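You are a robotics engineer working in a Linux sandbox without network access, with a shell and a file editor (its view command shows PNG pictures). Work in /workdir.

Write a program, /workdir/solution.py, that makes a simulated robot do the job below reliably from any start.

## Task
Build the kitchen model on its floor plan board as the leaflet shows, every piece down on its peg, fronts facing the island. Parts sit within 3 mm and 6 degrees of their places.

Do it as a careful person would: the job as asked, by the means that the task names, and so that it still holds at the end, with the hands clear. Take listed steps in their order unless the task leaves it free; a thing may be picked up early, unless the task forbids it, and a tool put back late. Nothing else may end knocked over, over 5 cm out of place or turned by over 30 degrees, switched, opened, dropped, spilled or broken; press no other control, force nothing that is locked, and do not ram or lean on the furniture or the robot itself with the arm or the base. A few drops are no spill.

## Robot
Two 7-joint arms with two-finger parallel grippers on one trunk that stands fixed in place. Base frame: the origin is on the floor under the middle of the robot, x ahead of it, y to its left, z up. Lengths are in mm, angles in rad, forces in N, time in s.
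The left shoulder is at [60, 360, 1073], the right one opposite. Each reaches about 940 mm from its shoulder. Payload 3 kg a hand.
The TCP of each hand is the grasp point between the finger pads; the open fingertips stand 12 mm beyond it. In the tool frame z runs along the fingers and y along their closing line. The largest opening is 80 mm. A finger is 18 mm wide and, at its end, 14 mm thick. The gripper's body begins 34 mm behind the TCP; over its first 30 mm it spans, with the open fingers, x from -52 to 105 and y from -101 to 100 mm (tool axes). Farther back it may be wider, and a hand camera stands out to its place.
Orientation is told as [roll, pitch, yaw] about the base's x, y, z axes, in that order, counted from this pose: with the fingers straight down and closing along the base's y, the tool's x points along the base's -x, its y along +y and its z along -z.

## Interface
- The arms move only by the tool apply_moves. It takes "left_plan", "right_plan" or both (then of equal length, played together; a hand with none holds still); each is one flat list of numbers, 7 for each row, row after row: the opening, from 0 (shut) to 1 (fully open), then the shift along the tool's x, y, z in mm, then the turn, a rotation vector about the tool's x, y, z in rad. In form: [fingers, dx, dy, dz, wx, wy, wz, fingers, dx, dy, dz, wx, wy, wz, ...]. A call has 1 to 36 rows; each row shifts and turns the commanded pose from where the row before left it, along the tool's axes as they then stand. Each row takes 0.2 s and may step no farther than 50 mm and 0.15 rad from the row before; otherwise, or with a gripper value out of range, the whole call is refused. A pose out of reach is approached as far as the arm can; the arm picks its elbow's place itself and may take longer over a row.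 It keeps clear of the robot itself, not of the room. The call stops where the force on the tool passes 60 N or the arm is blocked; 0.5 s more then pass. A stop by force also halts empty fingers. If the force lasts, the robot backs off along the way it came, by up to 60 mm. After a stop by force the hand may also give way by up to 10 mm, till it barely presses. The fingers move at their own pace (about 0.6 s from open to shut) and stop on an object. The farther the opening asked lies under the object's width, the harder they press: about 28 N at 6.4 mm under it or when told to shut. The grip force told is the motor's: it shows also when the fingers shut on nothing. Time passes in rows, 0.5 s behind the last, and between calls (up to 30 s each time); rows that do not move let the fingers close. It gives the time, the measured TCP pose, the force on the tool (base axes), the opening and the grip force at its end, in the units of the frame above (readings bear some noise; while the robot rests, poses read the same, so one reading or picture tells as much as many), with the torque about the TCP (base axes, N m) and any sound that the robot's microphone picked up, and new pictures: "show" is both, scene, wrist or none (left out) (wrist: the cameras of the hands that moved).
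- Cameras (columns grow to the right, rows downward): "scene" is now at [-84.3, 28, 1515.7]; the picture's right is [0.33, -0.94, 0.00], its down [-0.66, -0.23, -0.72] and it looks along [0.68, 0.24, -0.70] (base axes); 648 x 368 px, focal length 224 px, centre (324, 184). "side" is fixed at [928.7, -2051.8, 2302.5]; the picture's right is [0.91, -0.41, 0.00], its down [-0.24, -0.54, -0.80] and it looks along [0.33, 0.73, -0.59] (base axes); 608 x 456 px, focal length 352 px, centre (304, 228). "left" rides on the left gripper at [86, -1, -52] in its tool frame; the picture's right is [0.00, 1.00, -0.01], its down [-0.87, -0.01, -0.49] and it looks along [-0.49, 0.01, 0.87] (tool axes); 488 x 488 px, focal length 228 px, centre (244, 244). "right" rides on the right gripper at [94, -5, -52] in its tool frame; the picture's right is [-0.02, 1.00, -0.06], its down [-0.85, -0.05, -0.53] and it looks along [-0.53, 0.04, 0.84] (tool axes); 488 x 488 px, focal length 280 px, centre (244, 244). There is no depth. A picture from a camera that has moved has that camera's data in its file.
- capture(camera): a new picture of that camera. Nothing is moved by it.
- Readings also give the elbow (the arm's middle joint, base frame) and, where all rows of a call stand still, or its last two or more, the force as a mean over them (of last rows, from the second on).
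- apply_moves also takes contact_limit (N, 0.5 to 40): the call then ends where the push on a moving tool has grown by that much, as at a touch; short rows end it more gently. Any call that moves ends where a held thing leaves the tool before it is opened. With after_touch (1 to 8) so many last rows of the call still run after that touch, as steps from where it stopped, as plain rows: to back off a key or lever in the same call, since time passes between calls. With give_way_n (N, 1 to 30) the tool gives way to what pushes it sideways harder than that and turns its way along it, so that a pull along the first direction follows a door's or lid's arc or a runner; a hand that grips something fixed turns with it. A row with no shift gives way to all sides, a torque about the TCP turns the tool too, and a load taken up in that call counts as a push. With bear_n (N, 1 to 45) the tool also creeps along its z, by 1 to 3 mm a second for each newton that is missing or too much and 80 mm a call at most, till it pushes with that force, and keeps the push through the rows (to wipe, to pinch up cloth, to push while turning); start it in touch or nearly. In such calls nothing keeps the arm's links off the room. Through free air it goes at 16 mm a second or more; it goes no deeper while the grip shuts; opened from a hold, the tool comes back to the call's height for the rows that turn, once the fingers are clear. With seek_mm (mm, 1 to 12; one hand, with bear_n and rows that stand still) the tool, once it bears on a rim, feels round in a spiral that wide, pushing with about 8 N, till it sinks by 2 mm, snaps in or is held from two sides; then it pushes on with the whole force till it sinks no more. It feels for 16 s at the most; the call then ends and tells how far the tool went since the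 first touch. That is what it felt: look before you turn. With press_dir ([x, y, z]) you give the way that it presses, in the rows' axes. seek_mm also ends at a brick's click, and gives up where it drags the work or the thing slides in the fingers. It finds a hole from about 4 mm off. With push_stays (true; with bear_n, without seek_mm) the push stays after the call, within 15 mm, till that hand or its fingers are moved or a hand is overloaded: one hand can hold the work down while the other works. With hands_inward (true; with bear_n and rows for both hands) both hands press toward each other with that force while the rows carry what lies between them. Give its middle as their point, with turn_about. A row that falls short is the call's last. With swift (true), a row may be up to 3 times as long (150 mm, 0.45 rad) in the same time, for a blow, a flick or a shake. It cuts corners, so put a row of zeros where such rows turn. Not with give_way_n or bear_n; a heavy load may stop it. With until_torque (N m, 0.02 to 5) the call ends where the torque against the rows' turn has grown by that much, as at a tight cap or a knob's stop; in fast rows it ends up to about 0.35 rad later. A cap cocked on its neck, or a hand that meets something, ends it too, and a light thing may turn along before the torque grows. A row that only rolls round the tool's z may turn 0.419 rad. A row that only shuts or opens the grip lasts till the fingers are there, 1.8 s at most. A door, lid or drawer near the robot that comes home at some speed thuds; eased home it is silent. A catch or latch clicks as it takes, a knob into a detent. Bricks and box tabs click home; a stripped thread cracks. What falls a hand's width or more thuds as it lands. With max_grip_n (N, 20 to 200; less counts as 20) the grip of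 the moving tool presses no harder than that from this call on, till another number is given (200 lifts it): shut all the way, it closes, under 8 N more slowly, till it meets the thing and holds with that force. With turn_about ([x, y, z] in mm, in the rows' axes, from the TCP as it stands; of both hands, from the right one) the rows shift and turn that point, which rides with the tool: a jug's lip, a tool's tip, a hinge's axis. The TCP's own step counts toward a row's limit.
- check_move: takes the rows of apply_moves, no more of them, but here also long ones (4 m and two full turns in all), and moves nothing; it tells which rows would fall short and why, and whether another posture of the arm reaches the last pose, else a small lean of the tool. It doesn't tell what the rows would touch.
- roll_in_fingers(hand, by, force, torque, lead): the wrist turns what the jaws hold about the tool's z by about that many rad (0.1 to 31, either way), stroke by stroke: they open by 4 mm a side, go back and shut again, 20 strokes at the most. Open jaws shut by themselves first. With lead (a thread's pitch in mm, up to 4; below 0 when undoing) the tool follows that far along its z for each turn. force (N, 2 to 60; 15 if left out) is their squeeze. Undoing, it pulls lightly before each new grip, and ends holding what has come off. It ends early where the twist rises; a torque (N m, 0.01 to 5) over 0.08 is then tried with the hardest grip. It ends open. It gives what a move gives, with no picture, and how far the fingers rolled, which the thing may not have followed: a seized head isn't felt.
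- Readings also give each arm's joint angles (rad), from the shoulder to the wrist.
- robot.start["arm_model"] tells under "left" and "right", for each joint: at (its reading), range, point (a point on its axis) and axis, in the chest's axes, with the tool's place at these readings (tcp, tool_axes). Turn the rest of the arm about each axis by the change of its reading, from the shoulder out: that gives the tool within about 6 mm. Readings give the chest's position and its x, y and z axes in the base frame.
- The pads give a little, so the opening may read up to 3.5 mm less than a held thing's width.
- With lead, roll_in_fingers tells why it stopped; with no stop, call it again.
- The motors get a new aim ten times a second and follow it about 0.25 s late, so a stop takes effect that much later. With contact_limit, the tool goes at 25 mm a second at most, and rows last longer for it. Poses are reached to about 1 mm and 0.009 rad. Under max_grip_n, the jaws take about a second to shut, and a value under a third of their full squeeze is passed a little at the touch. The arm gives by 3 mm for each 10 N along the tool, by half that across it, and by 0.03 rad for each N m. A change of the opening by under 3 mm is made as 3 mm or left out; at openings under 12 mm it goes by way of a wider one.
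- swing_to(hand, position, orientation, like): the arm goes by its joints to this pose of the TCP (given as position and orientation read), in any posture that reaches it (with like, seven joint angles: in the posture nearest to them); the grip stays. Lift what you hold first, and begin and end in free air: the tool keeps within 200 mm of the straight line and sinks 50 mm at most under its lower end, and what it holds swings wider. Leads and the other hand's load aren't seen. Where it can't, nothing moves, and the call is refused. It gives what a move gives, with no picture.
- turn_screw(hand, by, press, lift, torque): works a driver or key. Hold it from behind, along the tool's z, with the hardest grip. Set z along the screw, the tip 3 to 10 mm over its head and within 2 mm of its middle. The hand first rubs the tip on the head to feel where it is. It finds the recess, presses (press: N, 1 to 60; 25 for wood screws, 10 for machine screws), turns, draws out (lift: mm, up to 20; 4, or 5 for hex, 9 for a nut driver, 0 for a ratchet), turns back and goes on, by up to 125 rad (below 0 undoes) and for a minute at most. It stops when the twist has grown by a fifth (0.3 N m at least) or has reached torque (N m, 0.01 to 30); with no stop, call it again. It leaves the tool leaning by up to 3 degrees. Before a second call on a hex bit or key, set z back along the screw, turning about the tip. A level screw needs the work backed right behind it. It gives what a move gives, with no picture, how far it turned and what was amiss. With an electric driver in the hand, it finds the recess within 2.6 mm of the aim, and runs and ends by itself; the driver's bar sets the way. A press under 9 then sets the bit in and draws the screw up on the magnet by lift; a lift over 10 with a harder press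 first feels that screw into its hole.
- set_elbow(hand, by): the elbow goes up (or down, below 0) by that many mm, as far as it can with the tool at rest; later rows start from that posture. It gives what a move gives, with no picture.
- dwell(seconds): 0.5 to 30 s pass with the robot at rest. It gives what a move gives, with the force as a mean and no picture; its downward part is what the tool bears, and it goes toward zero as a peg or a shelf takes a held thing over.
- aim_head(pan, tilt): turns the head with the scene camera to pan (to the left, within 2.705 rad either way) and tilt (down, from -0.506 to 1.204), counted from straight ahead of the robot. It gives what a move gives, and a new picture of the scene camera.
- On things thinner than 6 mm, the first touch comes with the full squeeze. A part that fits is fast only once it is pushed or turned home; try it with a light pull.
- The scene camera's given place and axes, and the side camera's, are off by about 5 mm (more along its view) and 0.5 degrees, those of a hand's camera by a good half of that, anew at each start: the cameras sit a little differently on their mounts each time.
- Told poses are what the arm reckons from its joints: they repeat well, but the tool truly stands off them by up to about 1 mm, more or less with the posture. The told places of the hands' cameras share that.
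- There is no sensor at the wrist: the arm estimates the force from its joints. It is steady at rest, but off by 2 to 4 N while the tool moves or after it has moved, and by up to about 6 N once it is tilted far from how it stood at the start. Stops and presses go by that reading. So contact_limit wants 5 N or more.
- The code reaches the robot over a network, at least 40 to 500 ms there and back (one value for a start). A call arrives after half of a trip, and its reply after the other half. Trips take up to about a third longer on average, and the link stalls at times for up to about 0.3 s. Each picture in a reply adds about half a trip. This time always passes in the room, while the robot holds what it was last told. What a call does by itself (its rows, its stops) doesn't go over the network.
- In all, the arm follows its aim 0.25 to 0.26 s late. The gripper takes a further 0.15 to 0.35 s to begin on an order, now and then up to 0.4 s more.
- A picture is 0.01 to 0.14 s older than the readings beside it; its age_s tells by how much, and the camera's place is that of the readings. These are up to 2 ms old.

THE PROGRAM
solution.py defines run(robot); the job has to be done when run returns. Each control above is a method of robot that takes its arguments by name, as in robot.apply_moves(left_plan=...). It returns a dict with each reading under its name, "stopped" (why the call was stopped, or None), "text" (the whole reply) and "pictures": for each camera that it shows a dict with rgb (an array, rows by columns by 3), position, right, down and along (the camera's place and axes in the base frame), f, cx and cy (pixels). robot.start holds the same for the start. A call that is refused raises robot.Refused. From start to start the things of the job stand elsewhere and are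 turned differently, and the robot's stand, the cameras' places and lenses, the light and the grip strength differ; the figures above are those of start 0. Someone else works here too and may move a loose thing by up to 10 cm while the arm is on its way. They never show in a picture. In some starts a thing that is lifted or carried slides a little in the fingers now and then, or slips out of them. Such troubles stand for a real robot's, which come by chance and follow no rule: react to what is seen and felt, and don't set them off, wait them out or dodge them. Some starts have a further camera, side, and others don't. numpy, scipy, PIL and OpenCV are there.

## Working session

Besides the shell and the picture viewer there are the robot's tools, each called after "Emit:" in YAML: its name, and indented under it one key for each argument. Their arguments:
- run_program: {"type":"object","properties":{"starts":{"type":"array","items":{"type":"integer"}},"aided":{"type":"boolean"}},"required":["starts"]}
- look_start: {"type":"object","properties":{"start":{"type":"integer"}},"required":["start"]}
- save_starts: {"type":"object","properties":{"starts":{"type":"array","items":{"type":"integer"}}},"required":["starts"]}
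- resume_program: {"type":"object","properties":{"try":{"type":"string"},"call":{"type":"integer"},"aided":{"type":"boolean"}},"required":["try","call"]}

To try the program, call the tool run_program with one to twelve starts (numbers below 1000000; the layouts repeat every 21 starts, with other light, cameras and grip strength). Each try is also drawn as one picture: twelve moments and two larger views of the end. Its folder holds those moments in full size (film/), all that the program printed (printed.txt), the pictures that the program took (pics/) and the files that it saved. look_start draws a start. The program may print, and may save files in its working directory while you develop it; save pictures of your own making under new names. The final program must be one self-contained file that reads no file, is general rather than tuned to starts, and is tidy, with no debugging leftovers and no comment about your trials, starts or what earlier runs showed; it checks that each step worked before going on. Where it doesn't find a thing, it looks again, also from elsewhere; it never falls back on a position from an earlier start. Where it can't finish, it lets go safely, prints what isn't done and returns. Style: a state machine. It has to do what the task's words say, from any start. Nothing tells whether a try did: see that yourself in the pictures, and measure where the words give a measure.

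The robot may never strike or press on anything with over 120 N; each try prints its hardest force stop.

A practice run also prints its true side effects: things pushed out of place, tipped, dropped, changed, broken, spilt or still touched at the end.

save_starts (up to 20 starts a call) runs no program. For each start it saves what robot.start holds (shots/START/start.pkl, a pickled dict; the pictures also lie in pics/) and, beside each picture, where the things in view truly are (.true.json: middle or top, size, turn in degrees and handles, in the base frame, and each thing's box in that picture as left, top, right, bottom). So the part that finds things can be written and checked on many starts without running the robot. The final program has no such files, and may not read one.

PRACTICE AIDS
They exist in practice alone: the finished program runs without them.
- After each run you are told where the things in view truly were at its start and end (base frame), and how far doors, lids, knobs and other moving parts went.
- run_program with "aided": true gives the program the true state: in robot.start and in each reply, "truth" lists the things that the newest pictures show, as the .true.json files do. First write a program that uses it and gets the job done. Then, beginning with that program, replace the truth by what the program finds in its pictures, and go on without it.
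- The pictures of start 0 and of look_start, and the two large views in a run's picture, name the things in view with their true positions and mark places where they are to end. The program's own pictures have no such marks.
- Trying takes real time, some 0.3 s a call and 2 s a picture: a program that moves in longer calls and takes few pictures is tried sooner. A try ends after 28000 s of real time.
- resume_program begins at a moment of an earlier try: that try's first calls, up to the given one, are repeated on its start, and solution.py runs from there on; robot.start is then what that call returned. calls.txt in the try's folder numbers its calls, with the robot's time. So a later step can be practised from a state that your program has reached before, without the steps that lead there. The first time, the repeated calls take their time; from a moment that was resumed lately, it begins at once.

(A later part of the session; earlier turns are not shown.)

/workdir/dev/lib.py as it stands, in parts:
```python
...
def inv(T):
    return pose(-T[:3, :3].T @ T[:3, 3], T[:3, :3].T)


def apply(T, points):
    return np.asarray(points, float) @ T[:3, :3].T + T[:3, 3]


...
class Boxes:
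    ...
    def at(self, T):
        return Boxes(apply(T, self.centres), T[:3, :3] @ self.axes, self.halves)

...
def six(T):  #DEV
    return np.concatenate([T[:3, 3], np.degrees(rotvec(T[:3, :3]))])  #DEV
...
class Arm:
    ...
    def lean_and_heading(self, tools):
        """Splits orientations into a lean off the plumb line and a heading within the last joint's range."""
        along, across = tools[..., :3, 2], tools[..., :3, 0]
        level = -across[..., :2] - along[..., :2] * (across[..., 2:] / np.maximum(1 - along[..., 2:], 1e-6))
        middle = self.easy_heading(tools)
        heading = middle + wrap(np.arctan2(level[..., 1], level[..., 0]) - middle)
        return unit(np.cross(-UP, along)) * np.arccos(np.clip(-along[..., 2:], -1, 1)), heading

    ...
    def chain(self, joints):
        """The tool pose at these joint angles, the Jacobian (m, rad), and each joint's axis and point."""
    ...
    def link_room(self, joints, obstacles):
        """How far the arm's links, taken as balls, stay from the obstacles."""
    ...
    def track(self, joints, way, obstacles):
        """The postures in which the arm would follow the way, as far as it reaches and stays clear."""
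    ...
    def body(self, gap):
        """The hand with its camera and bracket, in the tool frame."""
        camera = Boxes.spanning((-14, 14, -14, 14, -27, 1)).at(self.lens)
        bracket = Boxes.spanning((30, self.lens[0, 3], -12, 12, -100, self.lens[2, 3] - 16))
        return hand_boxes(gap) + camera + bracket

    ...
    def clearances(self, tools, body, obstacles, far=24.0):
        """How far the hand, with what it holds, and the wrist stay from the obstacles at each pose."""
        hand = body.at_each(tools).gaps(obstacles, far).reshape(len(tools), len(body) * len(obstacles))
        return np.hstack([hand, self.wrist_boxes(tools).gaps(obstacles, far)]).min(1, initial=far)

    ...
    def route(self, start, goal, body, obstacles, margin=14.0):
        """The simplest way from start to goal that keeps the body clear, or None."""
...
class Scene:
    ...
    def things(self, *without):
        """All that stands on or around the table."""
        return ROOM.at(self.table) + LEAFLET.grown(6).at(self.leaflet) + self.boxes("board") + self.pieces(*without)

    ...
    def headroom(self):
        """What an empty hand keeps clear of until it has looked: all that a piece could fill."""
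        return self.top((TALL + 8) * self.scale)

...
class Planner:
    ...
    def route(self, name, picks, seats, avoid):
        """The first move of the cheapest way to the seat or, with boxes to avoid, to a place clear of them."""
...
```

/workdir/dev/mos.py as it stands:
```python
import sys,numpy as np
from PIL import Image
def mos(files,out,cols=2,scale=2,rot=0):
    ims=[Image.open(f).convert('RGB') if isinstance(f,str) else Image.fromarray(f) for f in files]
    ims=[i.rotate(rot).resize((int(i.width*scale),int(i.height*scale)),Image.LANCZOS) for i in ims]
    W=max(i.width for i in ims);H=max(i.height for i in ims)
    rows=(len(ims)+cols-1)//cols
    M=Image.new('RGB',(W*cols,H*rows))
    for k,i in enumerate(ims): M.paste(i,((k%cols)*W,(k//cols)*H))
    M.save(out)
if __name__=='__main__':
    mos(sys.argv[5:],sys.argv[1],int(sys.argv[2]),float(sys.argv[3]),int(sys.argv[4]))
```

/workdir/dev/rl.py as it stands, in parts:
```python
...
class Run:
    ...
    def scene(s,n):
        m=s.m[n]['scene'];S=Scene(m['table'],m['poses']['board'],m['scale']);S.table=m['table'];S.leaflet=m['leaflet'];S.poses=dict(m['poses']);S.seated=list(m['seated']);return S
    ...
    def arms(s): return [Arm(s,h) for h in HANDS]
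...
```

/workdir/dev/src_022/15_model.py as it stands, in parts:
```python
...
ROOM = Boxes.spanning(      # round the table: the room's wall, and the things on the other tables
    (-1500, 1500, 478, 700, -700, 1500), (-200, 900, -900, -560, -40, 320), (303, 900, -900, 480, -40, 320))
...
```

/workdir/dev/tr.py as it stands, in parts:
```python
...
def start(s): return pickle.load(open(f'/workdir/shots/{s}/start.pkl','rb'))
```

View /workdir/runs/022_start51/film.png

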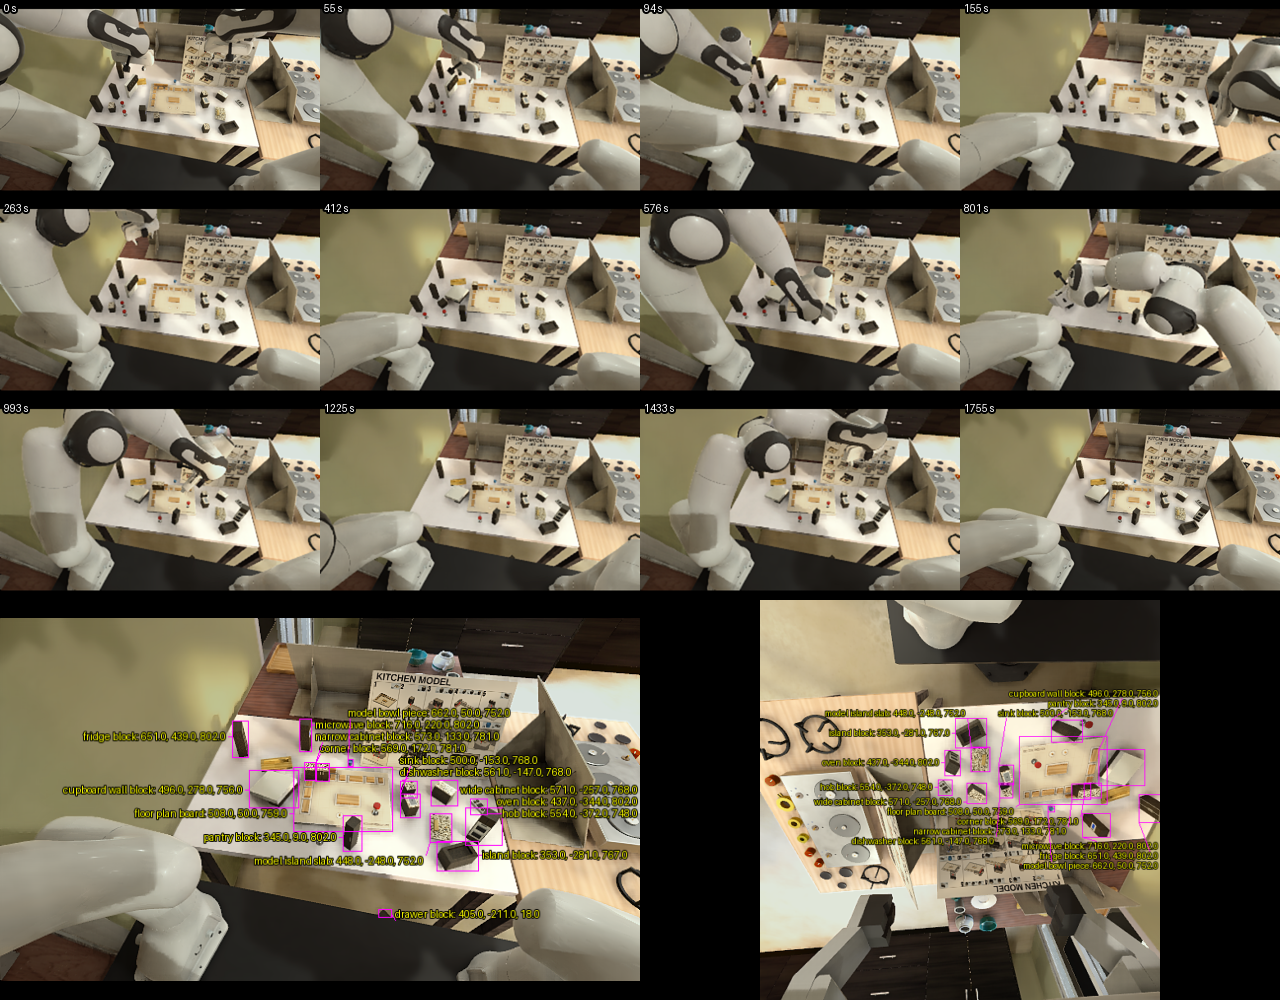

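```bash
cd /workdir/dev && cat > /workdir/solution.py <<'EOF'
def run(robot):
    print(robot.start["text"])
    for k,v in robot.start.items():
        if k not in ("pictures","text","arm_model","truth"): print(k,v)
EOF
cat src/70_job.py
```

```text
# ---------------------------------------------------------------- the job

OVERVIEWS = (   # rounds of places to look for the board from, for each arm: x, y, heading and lean
    (((380, 330, 0, 0.15), (520, 330, -0.7, 0)), ((380, -100, 0, 0.15), (560, -120, 0.7, 0))),
    (((600, 250, 0, -0.3), (420, 300, -1.4, 0)), ((600, -100, 0, -0.3), (420, -150, 1.4, 0))))
OVERVIEW_HEIGHT = 1140.0
CALIBRATION_REACHES = (7, 6, 5, 5, 5, 4, 4, 3, 3, 2, 1.5, 1.5)
SLIDE_FORCES = (7, 11, 15)
MOST_TROUBLES, MOST_MOVES, MOST_PRESSES, MOST_INSPECTIONS = 10, 80, 9, 3


class Job:
    """The state machine. Each state is the method of its name, which gives the next state."""

    def __init__(self, robot):
        self.robot = robot
        self.arms = [Arm(robot, hand) for hand in HANDS]
        self.scene = self.lookout = self.planner = None
        self.move = None
        self.held = None        # the pose of the held piece in the tool frame
        self.leads = []         # places near which something has to be looked for
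        self.unproven = set()   # pieces whose fronts haven't been seen
        self.shifted = set()    # pieces that have been set down elsewhere, so that they can be seen anew
        self.troubles = collections.Counter()
        self.moves = self.slides = self.second_looks = self.inspections = 0
        self.approved = False

    def run(self):
        state = State.OVERVIEW
        while state:
            log(f"== {state.name} t={max(a.reply['t'] for a in self.arms)}")  #DEV
            if max(a.reply['t'] for a in self.arms) > CAP: state = State.FINISH  #DEV
            try:
                state = getattr(self, state.name.lower())()
            except Exception as trouble:
                if not isinstance(trouble, Trouble): import traceback; log("CRASH", traceback.format_exc())  #DEV
                state = self.after(trouble, state)

    def after(self, trouble, state):
        """The state to go on with after a trouble."""
        print(f"{state.name.lower()}: {trouble}")
        log("TROUBLE", state.name, trouble)  #DEV
        step = self.scene and self.scene.next_piece()
        self.troubles[step] += 1
        if state is State.FINISH:
            return None
        return State.RECOVER if self.planner and self.troubles[step] < MOST_TROUBLES else State.FINISH

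    def overview(self):
        shots = []
        for arm in self.arms:
            raised = shifted(arm.aim, (OVERVIEW_HEIGHT - arm.aim[2, 3]) * UP)
            arm.move([raised, pose((380, arm.side * 330, OVERVIEW_HEIGHT), FINGERS_DOWN)], opening=FULL_GAP)
        for places in OVERVIEWS:
            for arm, views in zip(self.arms, places):
                for x, y, heading, lean in views:
                    view = pose((x, y, OVERVIEW_HEIGHT), rot_z(heading) @ rot([0, lean, 0]) @ FINGERS_DOWN)
                    arm.follow(arm.sweep(arm.aim, view, 45))
                    shots.append(arm.shoot())
                    record(None, shots[-1])  #DEV
            merit, board, scale = find_board(shots)
            log("overview", merit, six(board), scale)  #DEV
            if merit > 0.3:
                self.scene = Scene(find_table(shots, board), board, scale)
                self.lookout = Lookout(self.scene, self.arms)
                return State.CALIBRATE
        raise Trouble("the floor plan board isn't to be seen")

    def calibrate(self):
        scene, shots = self.scene, []
        for _ in range(2):
            shots += [shot for arm in self.arms[::-1] for shot in self.lookout.look_at_board(arm)]
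            board, scale = fit_board(shots, scene.board, scene.scale, (8, 6, 4))
            if agreement(shots, BOARD.scaled(scale), board, slack=3)[0] < 0.4:
                _, board, scale = find_board(shots)
            board, scale = fit_board(shots, board, scale, CALIBRATION_REACHES, [arm.mount for arm in self.arms])
            log("calibrated", agreement(shots, BOARD.scaled(scale), board), six(board), scale, [a.mount for a in self.arms])  #DEV
            if agreement(shots, BOARD.scaled(scale), board, slack=2)[0] > 0.55:
                scene.measure(board, scale)
                self.planner = Planner(scene, self.arms)
                return State.SEARCH
        raise Trouble("the close pictures don't show the board")

    def search(self):
        scene, lookout = self.scene, self.lookout
        places = self.leads + [scene.middle(name) for name in lookout.doubts if name in scene.poses]
        shots = lookout.look_over(places or None) or lookout.look_over()
        if not places:
            scene.leaflet = find_leaflet(shots, scene.table)
        lookout.review(places, shots)
        self.leads, lookout.doubts, fallen = [], set(), bool(places)
        for rounds_left in (3, 2, 1, 0):
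            found = lookout.find(shots, fallen)
            unsure = [name for name in found if name in ORDER and not lookout.certain(name, shots)]
            missing = [name for name in ORDER if name not in scene.poses]
            log("found", found, "unsure", unsure, "missing", missing)  #DEV
            if not (rounds_left and unsure + missing):
                break
            shots += lookout.look_around(unsure, 2 + len(unsure)) if unsure else []
            shots += lookout.look_over() if missing else []
            fallen |= bool(missing) and rounds_left < 3
            for family in FAMILIES:
                for name in set(family) & set(found) if set(family) & set(unsure + missing) else ():
                    scene.forget(name)
        for name in ORDER:
            if name in found and name not in unsure and scene.sits(name, scene.poses[name], 2.8):
                scene.seated.append(name)
        self.unproven -= set(found)
        self.unproven |= {name for name in found if name in unsure or not upright(scene.poses[name])}
        compare(scene, found)  #DEV
        return State.CHOOSE

    def choose(self):
        name = self.scene.next_piece()
        if self.lookout.doubts or self.leads:
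            return State.SEARCH
        if self.moves >= MOST_MOVES:
            return State.FINISH
        self.move = None
        if name is None:
            self.move = self.planner.put_back() if self.troubles[None] < 2 else None
            self.moves += 1
            return State.REACH if self.move else State.INSPECT
        if name not in self.scene.poses:
            self.troubles[name] += 3
            raise Trouble(f"the {name} isn't to be seen")
        self.move = self.planner.next_move(name in self.unproven and name not in self.shifted)
        if not self.move:
            self.leads.append(self.scene.middle(name))
            raise Trouble(f"no hand can get the {name} to its peg")
        self.moves += 1
        return State.REACH

    def reach(self):
        arm = self.move.arm
        self.lookout.make_way_for(arm)
        arm.opening = self.move.opening
        arm.travel(self.planner.way_in(self.move))
        self.sight()
        return State.SEARCH if self.lookout.doubts else self.move.action

    def sight(self, shifts=((0, 0, 0),)):
        """Looks at the piece to be taken, which may be off by one of the shifts, and corrects the move by what is seen."""
        scene, move, name = self.scene, self.move, self.move.name
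        shot, before = self.lookout.shoot(move.arm), scene.poses[name]
        shape, screens = scene.kit[name], scene.screens(name)
        spread = [2, 2, 0, 0, 0, 0.05 * (turns_alike(name) < 3 or not upright(before))]
        fits = [fit_pose([shot], shape, shifted(before, shift), screens, spread, (8, 5, 3, 1.5)) for shift in shifts]
        scene.poses[name] = max(fits, key=lambda fit: merit_of([shot], shape, fit, screens))
        change = scene.poses[name] @ inv(before)
        move.stroke = [(change @ tool, gap) for tool, gap in move.stroke]
        self.lookout.check(shot)
        log("sight", name, six(inv(before) @ scene.poses[name]), "tool", six(inv(move.entry) @ move.arm.tool)); compare(scene, [name])  #DEV

    def go_down(self, height):
        """Brings the hand to that height above the move's entry, and sees that the piece is still there."""
        scene, move, arm, name = self.scene, self.move, self.move.arm, self.move.name
        body = arm.body(move.opening)
        depth = scene.boxes(name).top() - body.at(move.entry).bottom()
        close = arm.within_reach(shifted(move.entry, (depth + 10) * UP))
        arm.travel(Journey(close, body, scene.things() + scene.top(), move.tools), 30)
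        arm.move([shifted(move.entry, height * UP)], 5, contact_limit=8)
        self.sight()
        if name in self.lookout.doubts:
            raise Trouble(f"the {name} isn't at the fingers")
        arm.home_in(shifted(move.entry, height * UP), np.zeros(3), 1.0)

    def touch_down(self):
        """Lowers the fingers till they bear."""
        move, arm = self.move, self.move.arm
        arm.follow([shifted(arm.aim, (move.entry[2, 3] - arm.tool[2, 3] - 5) * UP)], 2, rest=0, contact_limit=5)
        log("stroke touch", bool(arm.stopped), (arm.tool - move.entry)[:3, 3], arm.force); self.lookout.shoot(arm)  #DEV

    def slide(self):
        scene, move, arm = self.scene, self.move, self.move.arm
        self.go_down(scene.boxes("wall").top() + 4 - arm.body(move.opening).at(move.entry).bottom())
        self.touch_down()
        if not self.slides:
            scene.rest_place = scene.poses.get("rest")
        self.planner.setbacks.append((arm.hand, move.tool, 1.5))
        arm.wipe(shifted(arm.aim, -1.5 * UP) @ inv(move.entry) @ move.tools, SLIDE_FORCES[self.slides % len(SLIDE_FORCES)])
        self.slides += 1
        log("stroke wiped", six(inv(move.tool) @ arm.tool), arm.force, "want", apply(move.way[-1], self.scene.kit["wall"].middle), np.degrees(yaw_of(move.way[-1]))); self.lookout.shoot(arm)  #DEV
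        arm.move([shifted(arm.aim, 12 * UP)], 3)
        self.withdraw(arm)
        self.leads.append(move.tool[:3, 3])
        self.lose("wall")
        return State.SEARCH

    def shove(self):
        scene, arm, way = self.scene, self.move.arm, self.scene.table[:3, 1]
        self.go_down(0)
        ahead = (self.move.tool - arm.tool)[:3, 3] @ way
        arm.move([shifted(arm.aim, max(ahead - 30, 0) * way)], 5, rest=0, contact_limit=15)
        if arm.follow([shifted(arm.aim, 42 * way)], 2, rest=0, contact_limit=9):
            raise Trouble("the wall hasn't met the room's wall")
        log("stroke push", (arm.tool - self.move.tool)[:3, 3] @ way + 14, arm.force); self.lookout.shoot(arm)  #DEV
        finger, middle = np.sign(arm.tool[2, 1]), scene.middle("wall")
        ahead = (apply(arm.tool, (0, -finger * FULL_GAP / 2, 12)) - middle) @ way + scene.kit["wall"].size[0] / 2
        scene.poses["wall"] = scene.berth(middle + ahead * way, scene.poses["wall"][:3, 2])
        self.move = self.planner.scoop(scene.poses["wall"], finger)[0]
        arm.move([shifted(arm.aim, -6 * way)], 3)
        return State.SCOOP

    def scoop(self):
        move, arm = self.move, self.move.arm
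        self.sight(np.outer(range(-24, 25, 6), self.scene.table[:3, 0]))
        if "wall" in self.lookout.doubts:
            raise Trouble("the wall isn't at the fingers")
        arm.home_in(shifted(move.entry, SHOVE_HEIGHT * UP), np.zeros(3), 0.7)
        self.touch_down()
        arm.move([shifted(arm.aim, 0.4 * UP)])
        self.take()
        arm.move([shifted(arm.aim, -50 * self.scene.table[:3, 1])], 8)
        move.target = self.planner.refuge(move, self.held)
        return State.CARRY

    def grasp(self):
        self.go_down(0)
        self.take()
        return State.CARRY

    def take(self):
        """Runs the move's stroke, shuts the fingers and lifts the piece."""
        move, arm, name = self.move, self.move.arm, self.move.name
        offset = arm.aim @ inv(move.entry)
        for gap, part in itertools.groupby(move.stroke[1:], key=lambda step: step[1]):
            tools = [offset @ tool for tool, _ in part]
            if not arm.follow(tools, 4, turn=0.05, opening=gap, contact_limit=25):
                if "left the tool" not in str(arm.stopped):
                    raise Trouble(f"the fingers don't get round the {name}")
                arm.move(tools[-1:], 4, turn=0.05, contact_limit=25)
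            log("stroke", gap, True, arm.gap, arm.force); self.lookout.shoot(arm)  #DEV
        arm.move([], opening=0, rest=5)
        log("closed", arm.gap, move.width, arm.force)  #DEV
        if abs(arm.gap + 1 - move.width) > (3 if name in ORDER else 7):
            raise Trouble(f"the fingers haven't got the {name} squarely")
        self.held = pinched(inv(arm.tool) @ move.tool) @ inv(move.grip)
        self.second_looks = 0
        arm.move([self.planner.lift(move, self.held, arm.aim)], 8)

    def holding(self):
        return self.held is not None and self.move.arm.gap > 2.5 and "left the tool" not in str(self.move.arm.stopped)

    def check_hold(self):
        if self.move.arm.gap < self.move.width - 6:
            self.move.width = self.move.arm.gap
            self.unproven.add(self.move.name)
            raise Trouble(f"the {self.move.name} has slipped " + ("in" if self.holding() else "out of") + " the fingers")

    def goal(self):
        return self.planner.goal(self.move, self.held)

    def carry(self):
        move = self.move
        inject(self)  #DEV
        move.arm.travel(self.planner.way_over(move, self.held, True), 30)
        self.take_aim(True)
        if move.target is not None:
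            return State.SET_DOWN
        move.arm.travel(self.planner.way_over(move, self.held, False), 10, contact_limit=9)
        return State.SEAT if self.take_aim() else State.CARRY

    def take_aim(self, high=False):
        """Looks at the held piece and at its target. Tells whether to go on: a slide is measured from higher up."""
        scene, move, arm, name = self.scene, self.move, self.move.arm, self.move.name
        self.check_hold()
        scene.poses[name] = arm.tool @ self.held
        shot = self.lookout.shoot(arm)
        slid = fit_slide(shot, scene.kit[name], self.held, scene.screens(name), move.tool)
        if slid is not None: log("slid", "HL"[not high], six(slid @ inv(self.held))[[0, 2, 4]].round(1))  #DEV
        if slid is not None and high:
            self.held = slid
            scene.poses[name] = arm.tool @ slid
        elif slid is not None and self.second_looks < 2:
            self.second_looks += 1
            return False
        if move.target is None:
            self.lookout.fit_base(name, shot)
        self.lookout.check(shot, name)
        compare(scene, [name, CARRIERS.get(name, "board")])  #DEV
        if self.lookout.doubts & {"board", CARRIERS.get(name)} and move.target is None:
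            raise Trouble(f"the peg of the {name} isn't where it was")
        if move.target is None and not self.planner.has_room(move, self.goal()):
            raise Trouble(f"the {name} has slid too far in the fingers")
        return True

    def press(self, goal, limit):
        """Lowers the held piece till it bears; gives its height above the goal."""
        arm = self.move.arm
        arm.follow([shifted(arm.aim, (goal[2, 3] - arm.tool[2, 3] - 3 - limit / 3) * UP)], 2, rest=0, contact_limit=limit)
        log("press", six(inv(goal) @ arm.tool), arm.force, arm.stopped)  #DEV
        self.check_hold()
        return arm.tool[2, 3] - goal[2, 3]

    def seat(self):
        arm, name, misses = self.move.arm, self.move.name, []
        peg = peg_height(name) * self.scene.scale
        for _ in range(MOST_PRESSES):
            goal, foot = self.goal(), self.held[:3, 3]
            hover = shifted(goal, next_offset(goal[:3, 1], misses) + (peg + 3) * UP)
            arm.move([arm.correction(hover)], 4, rest=0, contact_limit=9)
            arm.home_in(hover, foot, 0.6)
            tried = apply(arm.tool, foot) - apply(goal, foot)
            height = self.press(goal, 6)
            if 1.2 < height < peg + 1.5:
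                height = self.press(goal, 16)
            log("tried", name, goal[:3, :3].T @ (tried * [1, 1, 0]), height)  #DEV
            if height < 2.8:
                return State.RELEASE
            misses.append((tried, height < peg - 1))
            arm.move([shifted(arm.aim, max(peg + 4 - height, 3) * UP)], 4)
            if height > peg + 2.5 and len(misses) > 1:
                break
            if not self.take_aim():
                return State.CARRY
        raise Trouble(f"the {name} doesn't go down on its peg")

    def set_down(self):
        move, goal = self.move, self.goal()
        move.arm.follow([shifted(goal, (move.arm.aim - goal)[2, 3] * UP), shifted(goal, 6 * UP)], 6, rest=0, contact_limit=8)
        if self.press(goal, 6) > 3 and self.press(goal, 9) > self.planner.sag(move, self.held, goal) + 3:
            raise Trouble(f"something is under the {move.name}")
        return State.RELEASE

    def release(self):
        scene, move, arm, name = self.scene, self.move, self.move.arm, self.move.name
        goal = self.goal() @ self.held
        scene.poses[name] = shifted(goal, ((arm.tool @ self.held)[:3, 3] - goal[:3, 3]) * [1, 1, 0])
        self.let_go(self.planner.opening(name, arm, arm.tool, move.width))
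        shot = self.lookout.shoot(arm)
        spread = [1, 1, 0, 0, 0, 0.03 * (turns_alike(name) < 3)]
        scene.poses[name] = fit_pose([shot], scene.kit[name], scene.poses[name], scene.screens(name), spread)
        self.lookout.confirmed.pop(name, None)
        self.lookout.check(shot)
        log("released", name, six(inv(goal) @ scene.poses[name])); compare(scene, [name])  #DEV
        if move.target is None:
            scene.poses[name] = scene.poses[name] @ inv(move.turn)
            scene.seated.append(name)
            if not scene.sits(name, scene.poses[name], 2.8):
                self.lookout.doubts.add(name)
        elif name in self.unproven or move.settles:
            self.shifted.add(name)
            self.lose(name)
        self.withdraw(arm)
        return State.CHOOSE

    def let_go(self, opening):
        """Opens the fingers and lifts them off the piece."""
        arm, self.held = self.move.arm, None
        arm.follow([], opening=opening)
        top = self.scene.boxes(self.move.name).top()
        arm.move([shifted(arm.aim, max(10, top + 20 - arm.body(opening).at(arm.tool).bottom()) * UP)], 10)

    def withdraw(self, arm):
        """Lifts the hand above all that stands on the table."""
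        rise = self.scene.rise_to_clear(arm.body(arm.opening).at(arm.tool))
        if rise > 0:
            arm.move([arm.within_reach(shifted(arm.aim, rise * UP))], 30, rest=0)

    def lose(self, name):
        """Forgets a piece, so that it is looked for where it was last."""
        self.leads.append(self.scene.middle(name))
        self.scene.forget(name)

    def recover(self):
        move, scene = self.move, self.scene
        if move and self.held is not None:
            scene.poses[move.name] = move.arm.tool @ self.held
            if self.holding():
                self.planner.setbacks.append((move.arm.hand, self.goal(), 5.0))
                self.leads.append(move.arm.tool[:3, 3])
                move.arm.follow([shifted(move.arm.aim, 15 * UP)], 8)
                move.target = self.planner.refuge(move, self.held)
                return State.CARRY
            self.held = None
            self.lose(move.name)
        elif move and move.name in scene.poses:
            self.planner.setbacks.append((move.arm.hand, move.tool, 5.0))
            self.lose(move.name)
            move.arm.follow([], opening=max(move.opening, move.arm.opening))
        self.move = None
        for arm in self.arms:
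            self.withdraw(arm)
        return State.SEARCH

    def inspect(self):
        scene = self.scene
        self.inspections += 1
        shots = self.lookout.look_around(ORDER, 7)
        self.lookout.review([scene.middle(name) for name in ORDER], shots)
        self.approved = scene.next_piece() is None
        compare(scene, ORDER)  #DEV
        if self.approved or self.inspections >= MOST_INSPECTIONS:
            return State.FINISH
        self.leads += [scene.seat(name)[:3, 3] for name in ORDER if name not in scene.poses]
        return State.CHOOSE

    def finish(self):
        undone = [name for name in ORDER if not self.scene or name not in self.scene.seated]
        print("Not on their pegs: " + ", ".join(undone) if undone else
              "The model is built." if self.approved else "The model is built, but not looked over.")
        if self.holding():
            arm = self.move.arm
            drop = self.planner.load(self.move, self.held).at(arm.tool).bottom() - self.scene.floor + 3
            arm.follow([shifted(arm.aim, -drop * UP)], 3, contact_limit=6)
            self.scene.poses[self.move.name] = arm.tool @ self.held
            self.let_go(self.move.width + FINGER_PLAY)
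        for arm in self.arms if self.lookout else ():
            self.withdraw(arm)
        for arm in self.arms if self.lookout else ():
            self.lookout.park(arm)


def pinched(offset):
    """What is left of a piece's offset in the tool frame once the pads have squared it."""
    return pose(offset[:3, 3] * [1, 0, 1], rot(rotvec(offset[:3, :3]) * [0, 1, 0]))


def next_offset(closing, misses):
    """The level offset at which the peg most likely is; it is surest along the closing line.

    Each miss is an offset, and whether the piece sank as far as the peg's chamfer there.
    """
    grid = level_grid((-5, -5), (5.1, 5.1), 0.25, 0)
    along = grid @ unit(closing * [1, 1, 0])
    odds = np.exp(-0.5 * (np.sum(grid ** 2, 2) / 2.0 ** 2 + along ** 2 / 1.8 ** 2))
    for miss, chamfer in misses:
        distance = np.linalg.norm(grid[..., :2] - miss[:2], axis=2)
        odds *= ramp(distance, 0.8, 1.9) * (1 - 0.8 * ramp(distance, 2.4, 3.2) * chamfer)
    return grid.reshape(-1, 3)[ndimage.gaussian_filter(odds, 2.5).argmax()]


def run(robot):
    robot = spy(robot)  #DEV
    Job(robot).run()
    report()  #DEV
```

Emit:
resume_program:
  try: "022_start51"
  call: 148

```text
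start 51: the program ran to its end; ended at 234 s after 0 calls; force stops 0; side effects: none; picture: runs/023_start51/film.png
truly, at the start (base frame, mm): floor plan board middle [508.0, 50.0, 759.0], turned -84.0 degrees; corner block middle [340.0, 115.0, 768.0], turned 18.0 degrees; narrow cabinet block middle [358.0, 388.0, 768.0], turned 16.0 degrees; drawer block middle [325.0, -159.0, 768.0], turned 105.0 degrees; dishwasher block middle [561.0, -147.0, 768.0], turned 114.0 degrees; sink block middle [500.0, -153.0, 768.0], turned 20.0 degrees; wide cabinet block middle [571.0, -257.0, 768.0], turned 55.0 degrees; microwave block middle [331.0, 189.0, 802.0], turned 10.0 degrees; fridge block middle [651.0, 439.0, 802.0], turned 20.0 degrees; oven block middle [342.0, 467.0, 802.0], turned -170.0 degrees; pantry block middle [451.0, 403.0, 802.0], turned 168.0 degrees; cupboard wall block middle [513.0, 306.0, 802.0], turned -12.0 degrees; island block middle [353.0, -281.0, 767.0], turned -63.0 degrees; model island slab middle [448.0, -248.0, 752.0], turned -2.0 degrees; hob block middle [554.0, -372.0, 748.0], turned -145.0 degrees; model bowl piece middle [662.0, 50.0, 752.0], turned -156.0 degrees
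truly, at the end (base frame, mm): floor plan board middle [508.0, 50.0, 759.0], turned -84.0 degrees; corner block middle [340.0, 115.0, 768.0], turned 18.0 degrees; narrow cabinet block middle [358.0, 388.0, 768.0], turned 16.0 degrees; drawer block middle [325.0, -159.0, 768.0], turned 105.0 degrees; dishwasher block middle [561.0, -147.0, 768.0], turned 114.0 degrees; sink block middle [500.0, -153.0, 768.0], turned 20.0 degrees; wide cabinet block middle [571.0, -257.0, 768.0], turned 55.0 degrees; microwave block middle [331.0, 189.0, 802.0], turned 10.0 degrees; fridge block middle [651.0, 439.0, 802.0], turned 20.0 degrees; oven block middle [342.0, 467.0, 802.0], turned -170.0 degrees; pantry block middle [451.0, 403.0, 802.0], turned 168.0 degrees; cupboard wall block middle [513.0, 306.0, 802.0], turned -12.0 degrees; island block middle [353.0, -281.0, 767.0], turned -63.0 degrees; model island slab middle [448.0, -248.0, 752.0], turned -2.0 degrees; hob block middle [554.0, -372.0, 748.0], turned -145.0 degrees; model bowl piece middle [662.0, 50.0, 752.0], turned -156.0 degrees
t: 233.9
left_position: [317.5, 381.4, 949.6]
left_orientation: [-0.284, -0.267, -2.384]
left_wrist_force: [1.1, 0.3, 1.0]
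left_wrist_torque: [0.03, 0.07, 0.04]
left_finger_gap: 79.9
left_grip_force: 0.0
left_joint angles: [0.178, -0.494, -0.244, 2.847, -0.164, 1.169, -2.344]
left_elbow: [-15.1, 394.2, 1389.1]
right_position: [299.6, -341.1, 1399.6]
right_orientation: [0.005, 0.002, -0.002]
right_wrist_force: [-0.3, -1.6, -0.5]
right_wrist_torque: [0.09, -0.07, 0.08]
right_finger_gap: 79.9
right_grip_force: 0.0
right_joint angles: [-0.138, -0.752, 0.089, 1.852, 0.073, 2.04, -0.038]
right_elbow: [-93.2, -331.2, 1360.1]
left joints allow a turn about the tool's z of: [2.094, -5.585]
the left forearm leant on something, up to 24 N
chest position: [-0.1, 0.0, 1072.9]
chest axes: [[1.0, 0.0, 0.0], [0.0, 1.0, 0.0], [0.0, 0.0, 1.0]]
head pan, tilt: [0.195, 0.904]
stops so far: 1
stopped in row 36 (left hand): the arm was blocked; the commanded pose is now the measured one
stopped stopped in row 36 (left hand): the arm was blocked; the commanded pose is now the measured one
t 233.9
left_position [317.5, 381.4, 949.6]
left_orientation [-0.284, -0.267, -2.384]
left_wrist_force [1.1, 0.3, 1.0]
left_wrist_torque [0.03, 0.07, 0.04]
left_finger_gap 79.9
left_grip_force 0.0
left_joint angles [0.178, -0.494, -0.244, 2.847, -0.164, 1.169, -2.344]
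left_elbow [-15.1, 394.2, 1389.1]
right_position [299.6, -341.1, 1399.6]
right_orientation [0.005, 0.002, -0.002]
right_wrist_force [-0.3, -1.6, -0.5]
right_wrist_torque [0.09, -0.07, 0.08]
right_finger_gap 79.9
right_grip_force 0.0
right_joint angles [-0.138, -0.752, 0.089, 1.852, 0.073, 2.04, -0.038]
right_elbow [-93.2, -331.2, 1360.1]
left joints allow a turn about the tool's z of [2.094, -5.585]
the left forearm leant on something, up to 24 N 
chest position [-0.1, 0.0, 1072.9]
chest axes [[1.0, 0.0, 0.0], [0.0, 1.0, 0.0], [0.0, 0.0, 1.0]]
head pan, tilt [0.195, 0.904]
stops so far 1
stopped in row 36 (left hand) the arm was blocked; the commanded pose is now the measured one
```

```bash
cd /workdir/dev && sh build.sh dev >/dev/null; grep -n -A14 "^ROOM\|^TABLE_SIZE" src/15_model.py | head -60; cat > t40.py <<'EOF'
from rl import *
R=Run('022_start51');A=R.arms();S=R.scene(145);a=A[0]
q=np.array([0.178, -0.494, -0.244, 2.847, -0.164, 1.169, -2.344])
tool,_,axes,points=a.chain(q)
print(six(S.table));print(tool[:3,3]);print(points);print(apply(inv(S.table),points)); print(axes@S.table[:3,:3])
print(a.link_room(q,S.things()))
print(a.clearances(tool[None],a.body(80),ROOM.at(S.table),200))
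EOF
python3 t40.py; grep -l "leant" ../runs/*/printed.txt ../runs/*/log.txt
```

```text
10:TABLE_SIZE, USUAL_HEIGHT = (606, 958), 740.0
11-
12-CABINETS = {    # width, height, then x, y and turn on the board
13-    "corner": (32, LOW, -106, 68.5, 0), "narrow cabinet": (38, LOW, -70, 68.5, 0),
14-    "drawers": (26, LOW, -37, 68.5, 0), "dishwasher": (29, LOW, -107, 38, np.pi / 2),
15-    "sink": (44, LOW, -107, 0.5, np.pi / 2), "wide cabinet": (54, LOW, -107, -49.5, np.pi / 2),
16-    "microwave": (30, TALL, -8, 68.5, 0), "fridge": (52, TALL, 34, 68.5, 0),
17-    "oven": (35, TALL, 78.5, 68.5, 0), "pantry": (25, TALL, 109.5, 68.5, 0)}
18-SEATS = {name: pose((x, y, BOARD_TOP), rot_z(turn)) for name, (_, _, x, y, turn) in CABINETS.items()}
19-SEATS.update({"wall": pose((-73, 92.5, BOARD_TOP)), "island": pose((12, -15.5, BOARD_TOP)),
20-              "slab": pose((12, -19, BOARD_TOP + 37)), "hob": pose((12, -4.5, BOARD_TOP + 47.5)),
21-              "bowl": pose((12, -31.7, BOARD_TOP + 47.5)),
22-              "left stool": pose((-9, -71.5, BOARD_TOP)), "right stool": pose((33, -71.5, BOARD_TOP))})
23-FOOTPRINTS = {name: (sizes[0], DEPTH) for name, sizes in CABINETS.items()}
24-FOOTPRINTS.update({"wall": (98, 16), "island": (76, 44)})
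--
109:ROOM = Boxes.spanning(      # round the table: the room's wall, and the things on the other tables
110-    (-1500, 1500, 478, 700, -700, 1500), (-200, 900, -900, -560, -40, 320), (303, 900, -900, 480, -40, 320))
111-
112-
113-def kit_at(scale):
114-    """The shapes of a kit of that size; the wall's wooden rest isn't part of the model."""
115-    return {name: shape if name == "rest" else shape.scaled(scale) for name, shape in {**SHAPES, "board": BOARD}.items()}
116-
117-
118-def earlier(name):
119-    return PIECES[:PIECES.index(name)]
120-
121-
122-def peg_height(name):
123-    return 16.0 if name == "wall" else PEG_HEIGHT
[560.16  65.   743.41   0.     0.     1.77]
[317.52 381.23 949.36]
[[  59.9   360.   1072.9 ]
 [  59.9   360.   1072.9 ]
 [ -87.57  386.55 1351.07]
 [ -14.61  393.68 1389.09]
 [ 313.89  381.26 1174.33]
 [ 313.89  381.26 1174.33]
 [ 355.02  378.14 1042.01]]
[[-490.91  310.3   329.49]
 [-490.91  310.3   329.49]
 [-637.49  341.39  607.66]
 [-564.35  346.26  645.67]
 [-236.39  323.71  430.92]
 [-236.39  323.71  430.92]
 [-195.37  319.32  298.6 ]]
[[ 0.    0.   -1.  ]
 [ 0.21  0.98  0.  ]
 [ 0.46 -0.1  -0.88]
 [-0.01  0.99 -0.11]
 [-0.7   0.08  0.71]
 [ 0.11  0.99  0.  ]
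 [ 0.37 -0.04  0.93]]
29.033297026379245
[56.66]
../runs/023_start51/printed.txt
```

```bash
cd /workdir/dev; cat > t40.py <<'EOF'
from rl import *
R=Run('022_start51');A=R.arms();S=R.scene(145);a=A[0]
q1=np.array([0.178, -0.494, -0.244, 2.847, -0.164, 1.169, -2.344])
q0=np.array([-0.71,-0.49,0.75,2.93,0.17,0.69,1.29])
t0=a.chain(q0)[0];t1=a.chain(q1)[0]
print(t0[:3,3],a.lean_and_heading(t0),a.lean_and_heading(t1))
ob=S.things()+S.headroom()+a.other_arm
way=a.route(t0,t1,a.body(80),ob)
print(len(way))
P=a.track(q0,way,ob)
def balls(q):
    _, _, axes, points = a.chain(q)
    elbow, wrist = points[3], points[4]
    forearm = axes[4] * np.sign(axes[4] @ (elbow - wrist))
    return apply(inv(S.table),np.array([points[2], elbow + 45 * axes[3], elbow - 45 * axes[3], wrist + 320 * forearm,
                          wrist + 220 * forearm, wrist + 110 * forearm - a.side * 60 * axes[5],
                          wrist - a.side * 72 * axes[5], wrist]))
for q,w in list(zip([q0]+P,[t0]+way))[::3]: print(q,w[:3,3],round(a.link_room(q,ob)),balls(q)[:,1].round())
EOF
python3 t40.py; grep -h "TROUBLE" ../runs/022_start54/log.txt | cut -c1-250
```

```text
[367.68 409.49 912.93] (array([ 0.22,  0.1 , -0.  ]), np.float64(1.46517558860696)) (array([ 0.03,  0.38, -0.  ]), np.float64(-2.4228608830175986))
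32
[-0.71 -0.49  0.75  2.93  0.17  0.69  1.29] [367.68 409.49 912.93] 128 [217. 249. 164. 208. 234. 205. 223. 292.]
[-0.63 -0.48  0.65  2.92  0.12  0.74  0.96] [362.98 406.84 916.34] 125 [228. 263. 176. 222. 245. 212. 225. 295.]
[-0.55 -0.47  0.56  2.92  0.08  0.78  0.62] [358.28 404.19 919.76] 122 [239. 276. 188. 234. 254. 218. 228. 298.]
[-0.47 -0.47  0.47  2.91  0.04  0.83  0.27] [353.57 401.54 923.17] 119 [249. 288. 200. 246. 263. 223. 230. 301.]
[-0.4  -0.46  0.39  2.9   0.01  0.87 -0.07] [348.87 398.89 926.59] 117 [259. 299. 211. 257. 272. 228. 232. 303.]
[-0.33 -0.46  0.3   2.9  -0.01  0.92 -0.42] [344.17 396.24 930.01] 109 [269. 311. 221. 268. 280. 233. 235. 306.]
[-0.26 -0.46  0.23  2.89 -0.03  0.96 -0.77] [339.46 393.59 933.42] 99 [278. 321. 232. 279. 288. 238. 237. 308.]
[-0.19 -0.47  0.15  2.88 -0.05  1.01 -1.12] [334.76 390.94 936.84] 88 [288. 332. 242. 289. 296. 243. 239. 310.]
[-0.12 -0.47  0.08  2.87 -0.07  1.05 -1.47] [330.06 388.3  940.25] 78 [297. 342. 252. 299. 303. 248. 241. 313.]
[-0.06 -0.47  0.01  2.86 -0.08  1.09 -1.82] [325.35 385.65 943.67] 67 [306. 353. 263. 310. 311. 253. 243. 315.]
[ 0.01 -0.48 -0.06  2.85 -0.09  1.13 -2.17] [320.65 383.   947.09] 57 [316. 363. 273. 320. 319. 258. 245. 317.]
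TROUBLE CARRY the right arm was stopped (INJECTED: the held thing left the tool)
TROUBLE CARRY the left arm was stopped (stopped in row 24 (left hand): the held thing left the tool; the commanded pose is now the measured one)
TROUBLE CARRY the left arm was stopped (INJECTED: the held thing left the tool)
TROUBLE CARRY the right arm was stopped (INJECTED: the held thing left the tool)
TROUBLE GRASP the left arm was stopped (stopped in row 3 (left hand): the force on the tool passed its limit at 77 N (the readings are from after the stop); the commanded pose is now the measured one)
TROUBLE GRASP the left arm was stopped (stopped in row 2 (left hand): the force on the tool changed by as much as was asked; the commanded pose now lies on the row's line, as far along as the tool got)
TROUBLE GRASP the left arm was stopped (stopped in row 7 (left hand): the force on the tool passed its limit at 60 N (the readings are from after the stop); the commanded pose is now the measured one)
TROUBLE GRASP the left arm was stopped (it fell short)
TROUBLE RECOVER the left arm was stopped (it fell short)
TROUBLE GRASP the left arm was stopped (stopped in row 2 (left hand): the force on the tool changed by as much as was asked; the commanded pose now lies on the row's line, as far along as the tool got)
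TROUBLE GRASP the left arm was stopped (stopped in row 2 (left hand): the force on the tool changed by as much as was asked; the commanded pose now lies on the row's line, as far along as the tool got)
TROUBLE SEARCH the left arm was stopped (it fell short)
TROUBLE GRASP the left arm was stopped (stopped in row 2 (left hand): the force on the tool changed by as much as was asked; the commanded pose now lies on the row's line, as far along as the tool got)
TROUBLE FINISH the left arm was stopped (stopped in row 1 (left hand): the arm was blocked (forearm on something outside); the commanded pose is now the measured one)
```

```bash
cd /workdir/dev && ls ../runs/023_start51 ../runs/023_start51/film ../runs/022_start51/pics | head -40; cat ../runs/023_start51/printed.txt | head -3; python3 -c "
from rl import *
R=Run('022_start51')
print(R.start['text'][:1500])
print(R.start['arm_model']['left']['range'])
"
```

```text
../runs/022_start51/pics:
000_left.json
000_left.png
000_right.json
000_right.png
000_scene.json
000_scene.png
000_side.json
000_side.png
001_left.json
001_left.png
002_right.json
002_right.png
007_left.json
007_left.png
009_left.json
009_left.png
012_right.json
012_right.png
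014_right.json
014_right.png
020_right.json
020_right.png
024_right.json
024_right.png
027_right.json
027_right.png
031_right.json
031_right.png
034_right.json
034_right.png
038_right.json
038_right.png
046_left.json
046_left.png
049_left.json
049_left.png
052_left.json
052_left.png
056_left.json
t: 233.9
left_position: [317.5, 381.4, 949.6]
left_orientation: [-0.284, -0.267, -2.384]
t: 0.0
left_position: [474.4, 253.0, 1000.4]
left_orientation: [0.0, 0.0, -0.002]
left_wrist_force: [0.0, 0.0, 0.0]
left_wrist_torque: [0.0, 0.0, 0.0]
left_finger_gap: 79.9
left_grip_force: 0.0
left_joint angles: [0.127, -0.265, 0.126, 2.557, 0.044, 0.848, 0.218]
left_elbow: [54.8, 350.0, 1398.9]
right_position: [566.2, -169.9, 1052.4]
right_orientation: [0.0, 0.0, 0.0]
right_wrist_force: [0.0, 0.0, 0.0]
right_wrist_torque: [0.0, 0.0, 0.0]
right_finger_gap: 79.9
right_grip_force: 0.1
right_joint angles: [0.288, -0.002, 0.072, 2.121, 0.0, 1.025, 0.358]
right_elbow: [137.1, -331.0, 1388.9]
chest position: [-0.1, 0.0, 1072.9]
chest axes: [[1.0, 0.0001, 0.0], [-0.0001, 1.0, 0.0], [0.0, 0.0, 1.0]]
head pan, tilt: [0.195, 0.904]
[[-2.86234, 2.86234], [-1.72788, 1.72788], [-2.86234, 2.86234], [0.10472, 3.03687], [-2.86234, 2.86234], [-0.57596, 3.12414], [-3.64774, 2.07694]]
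```

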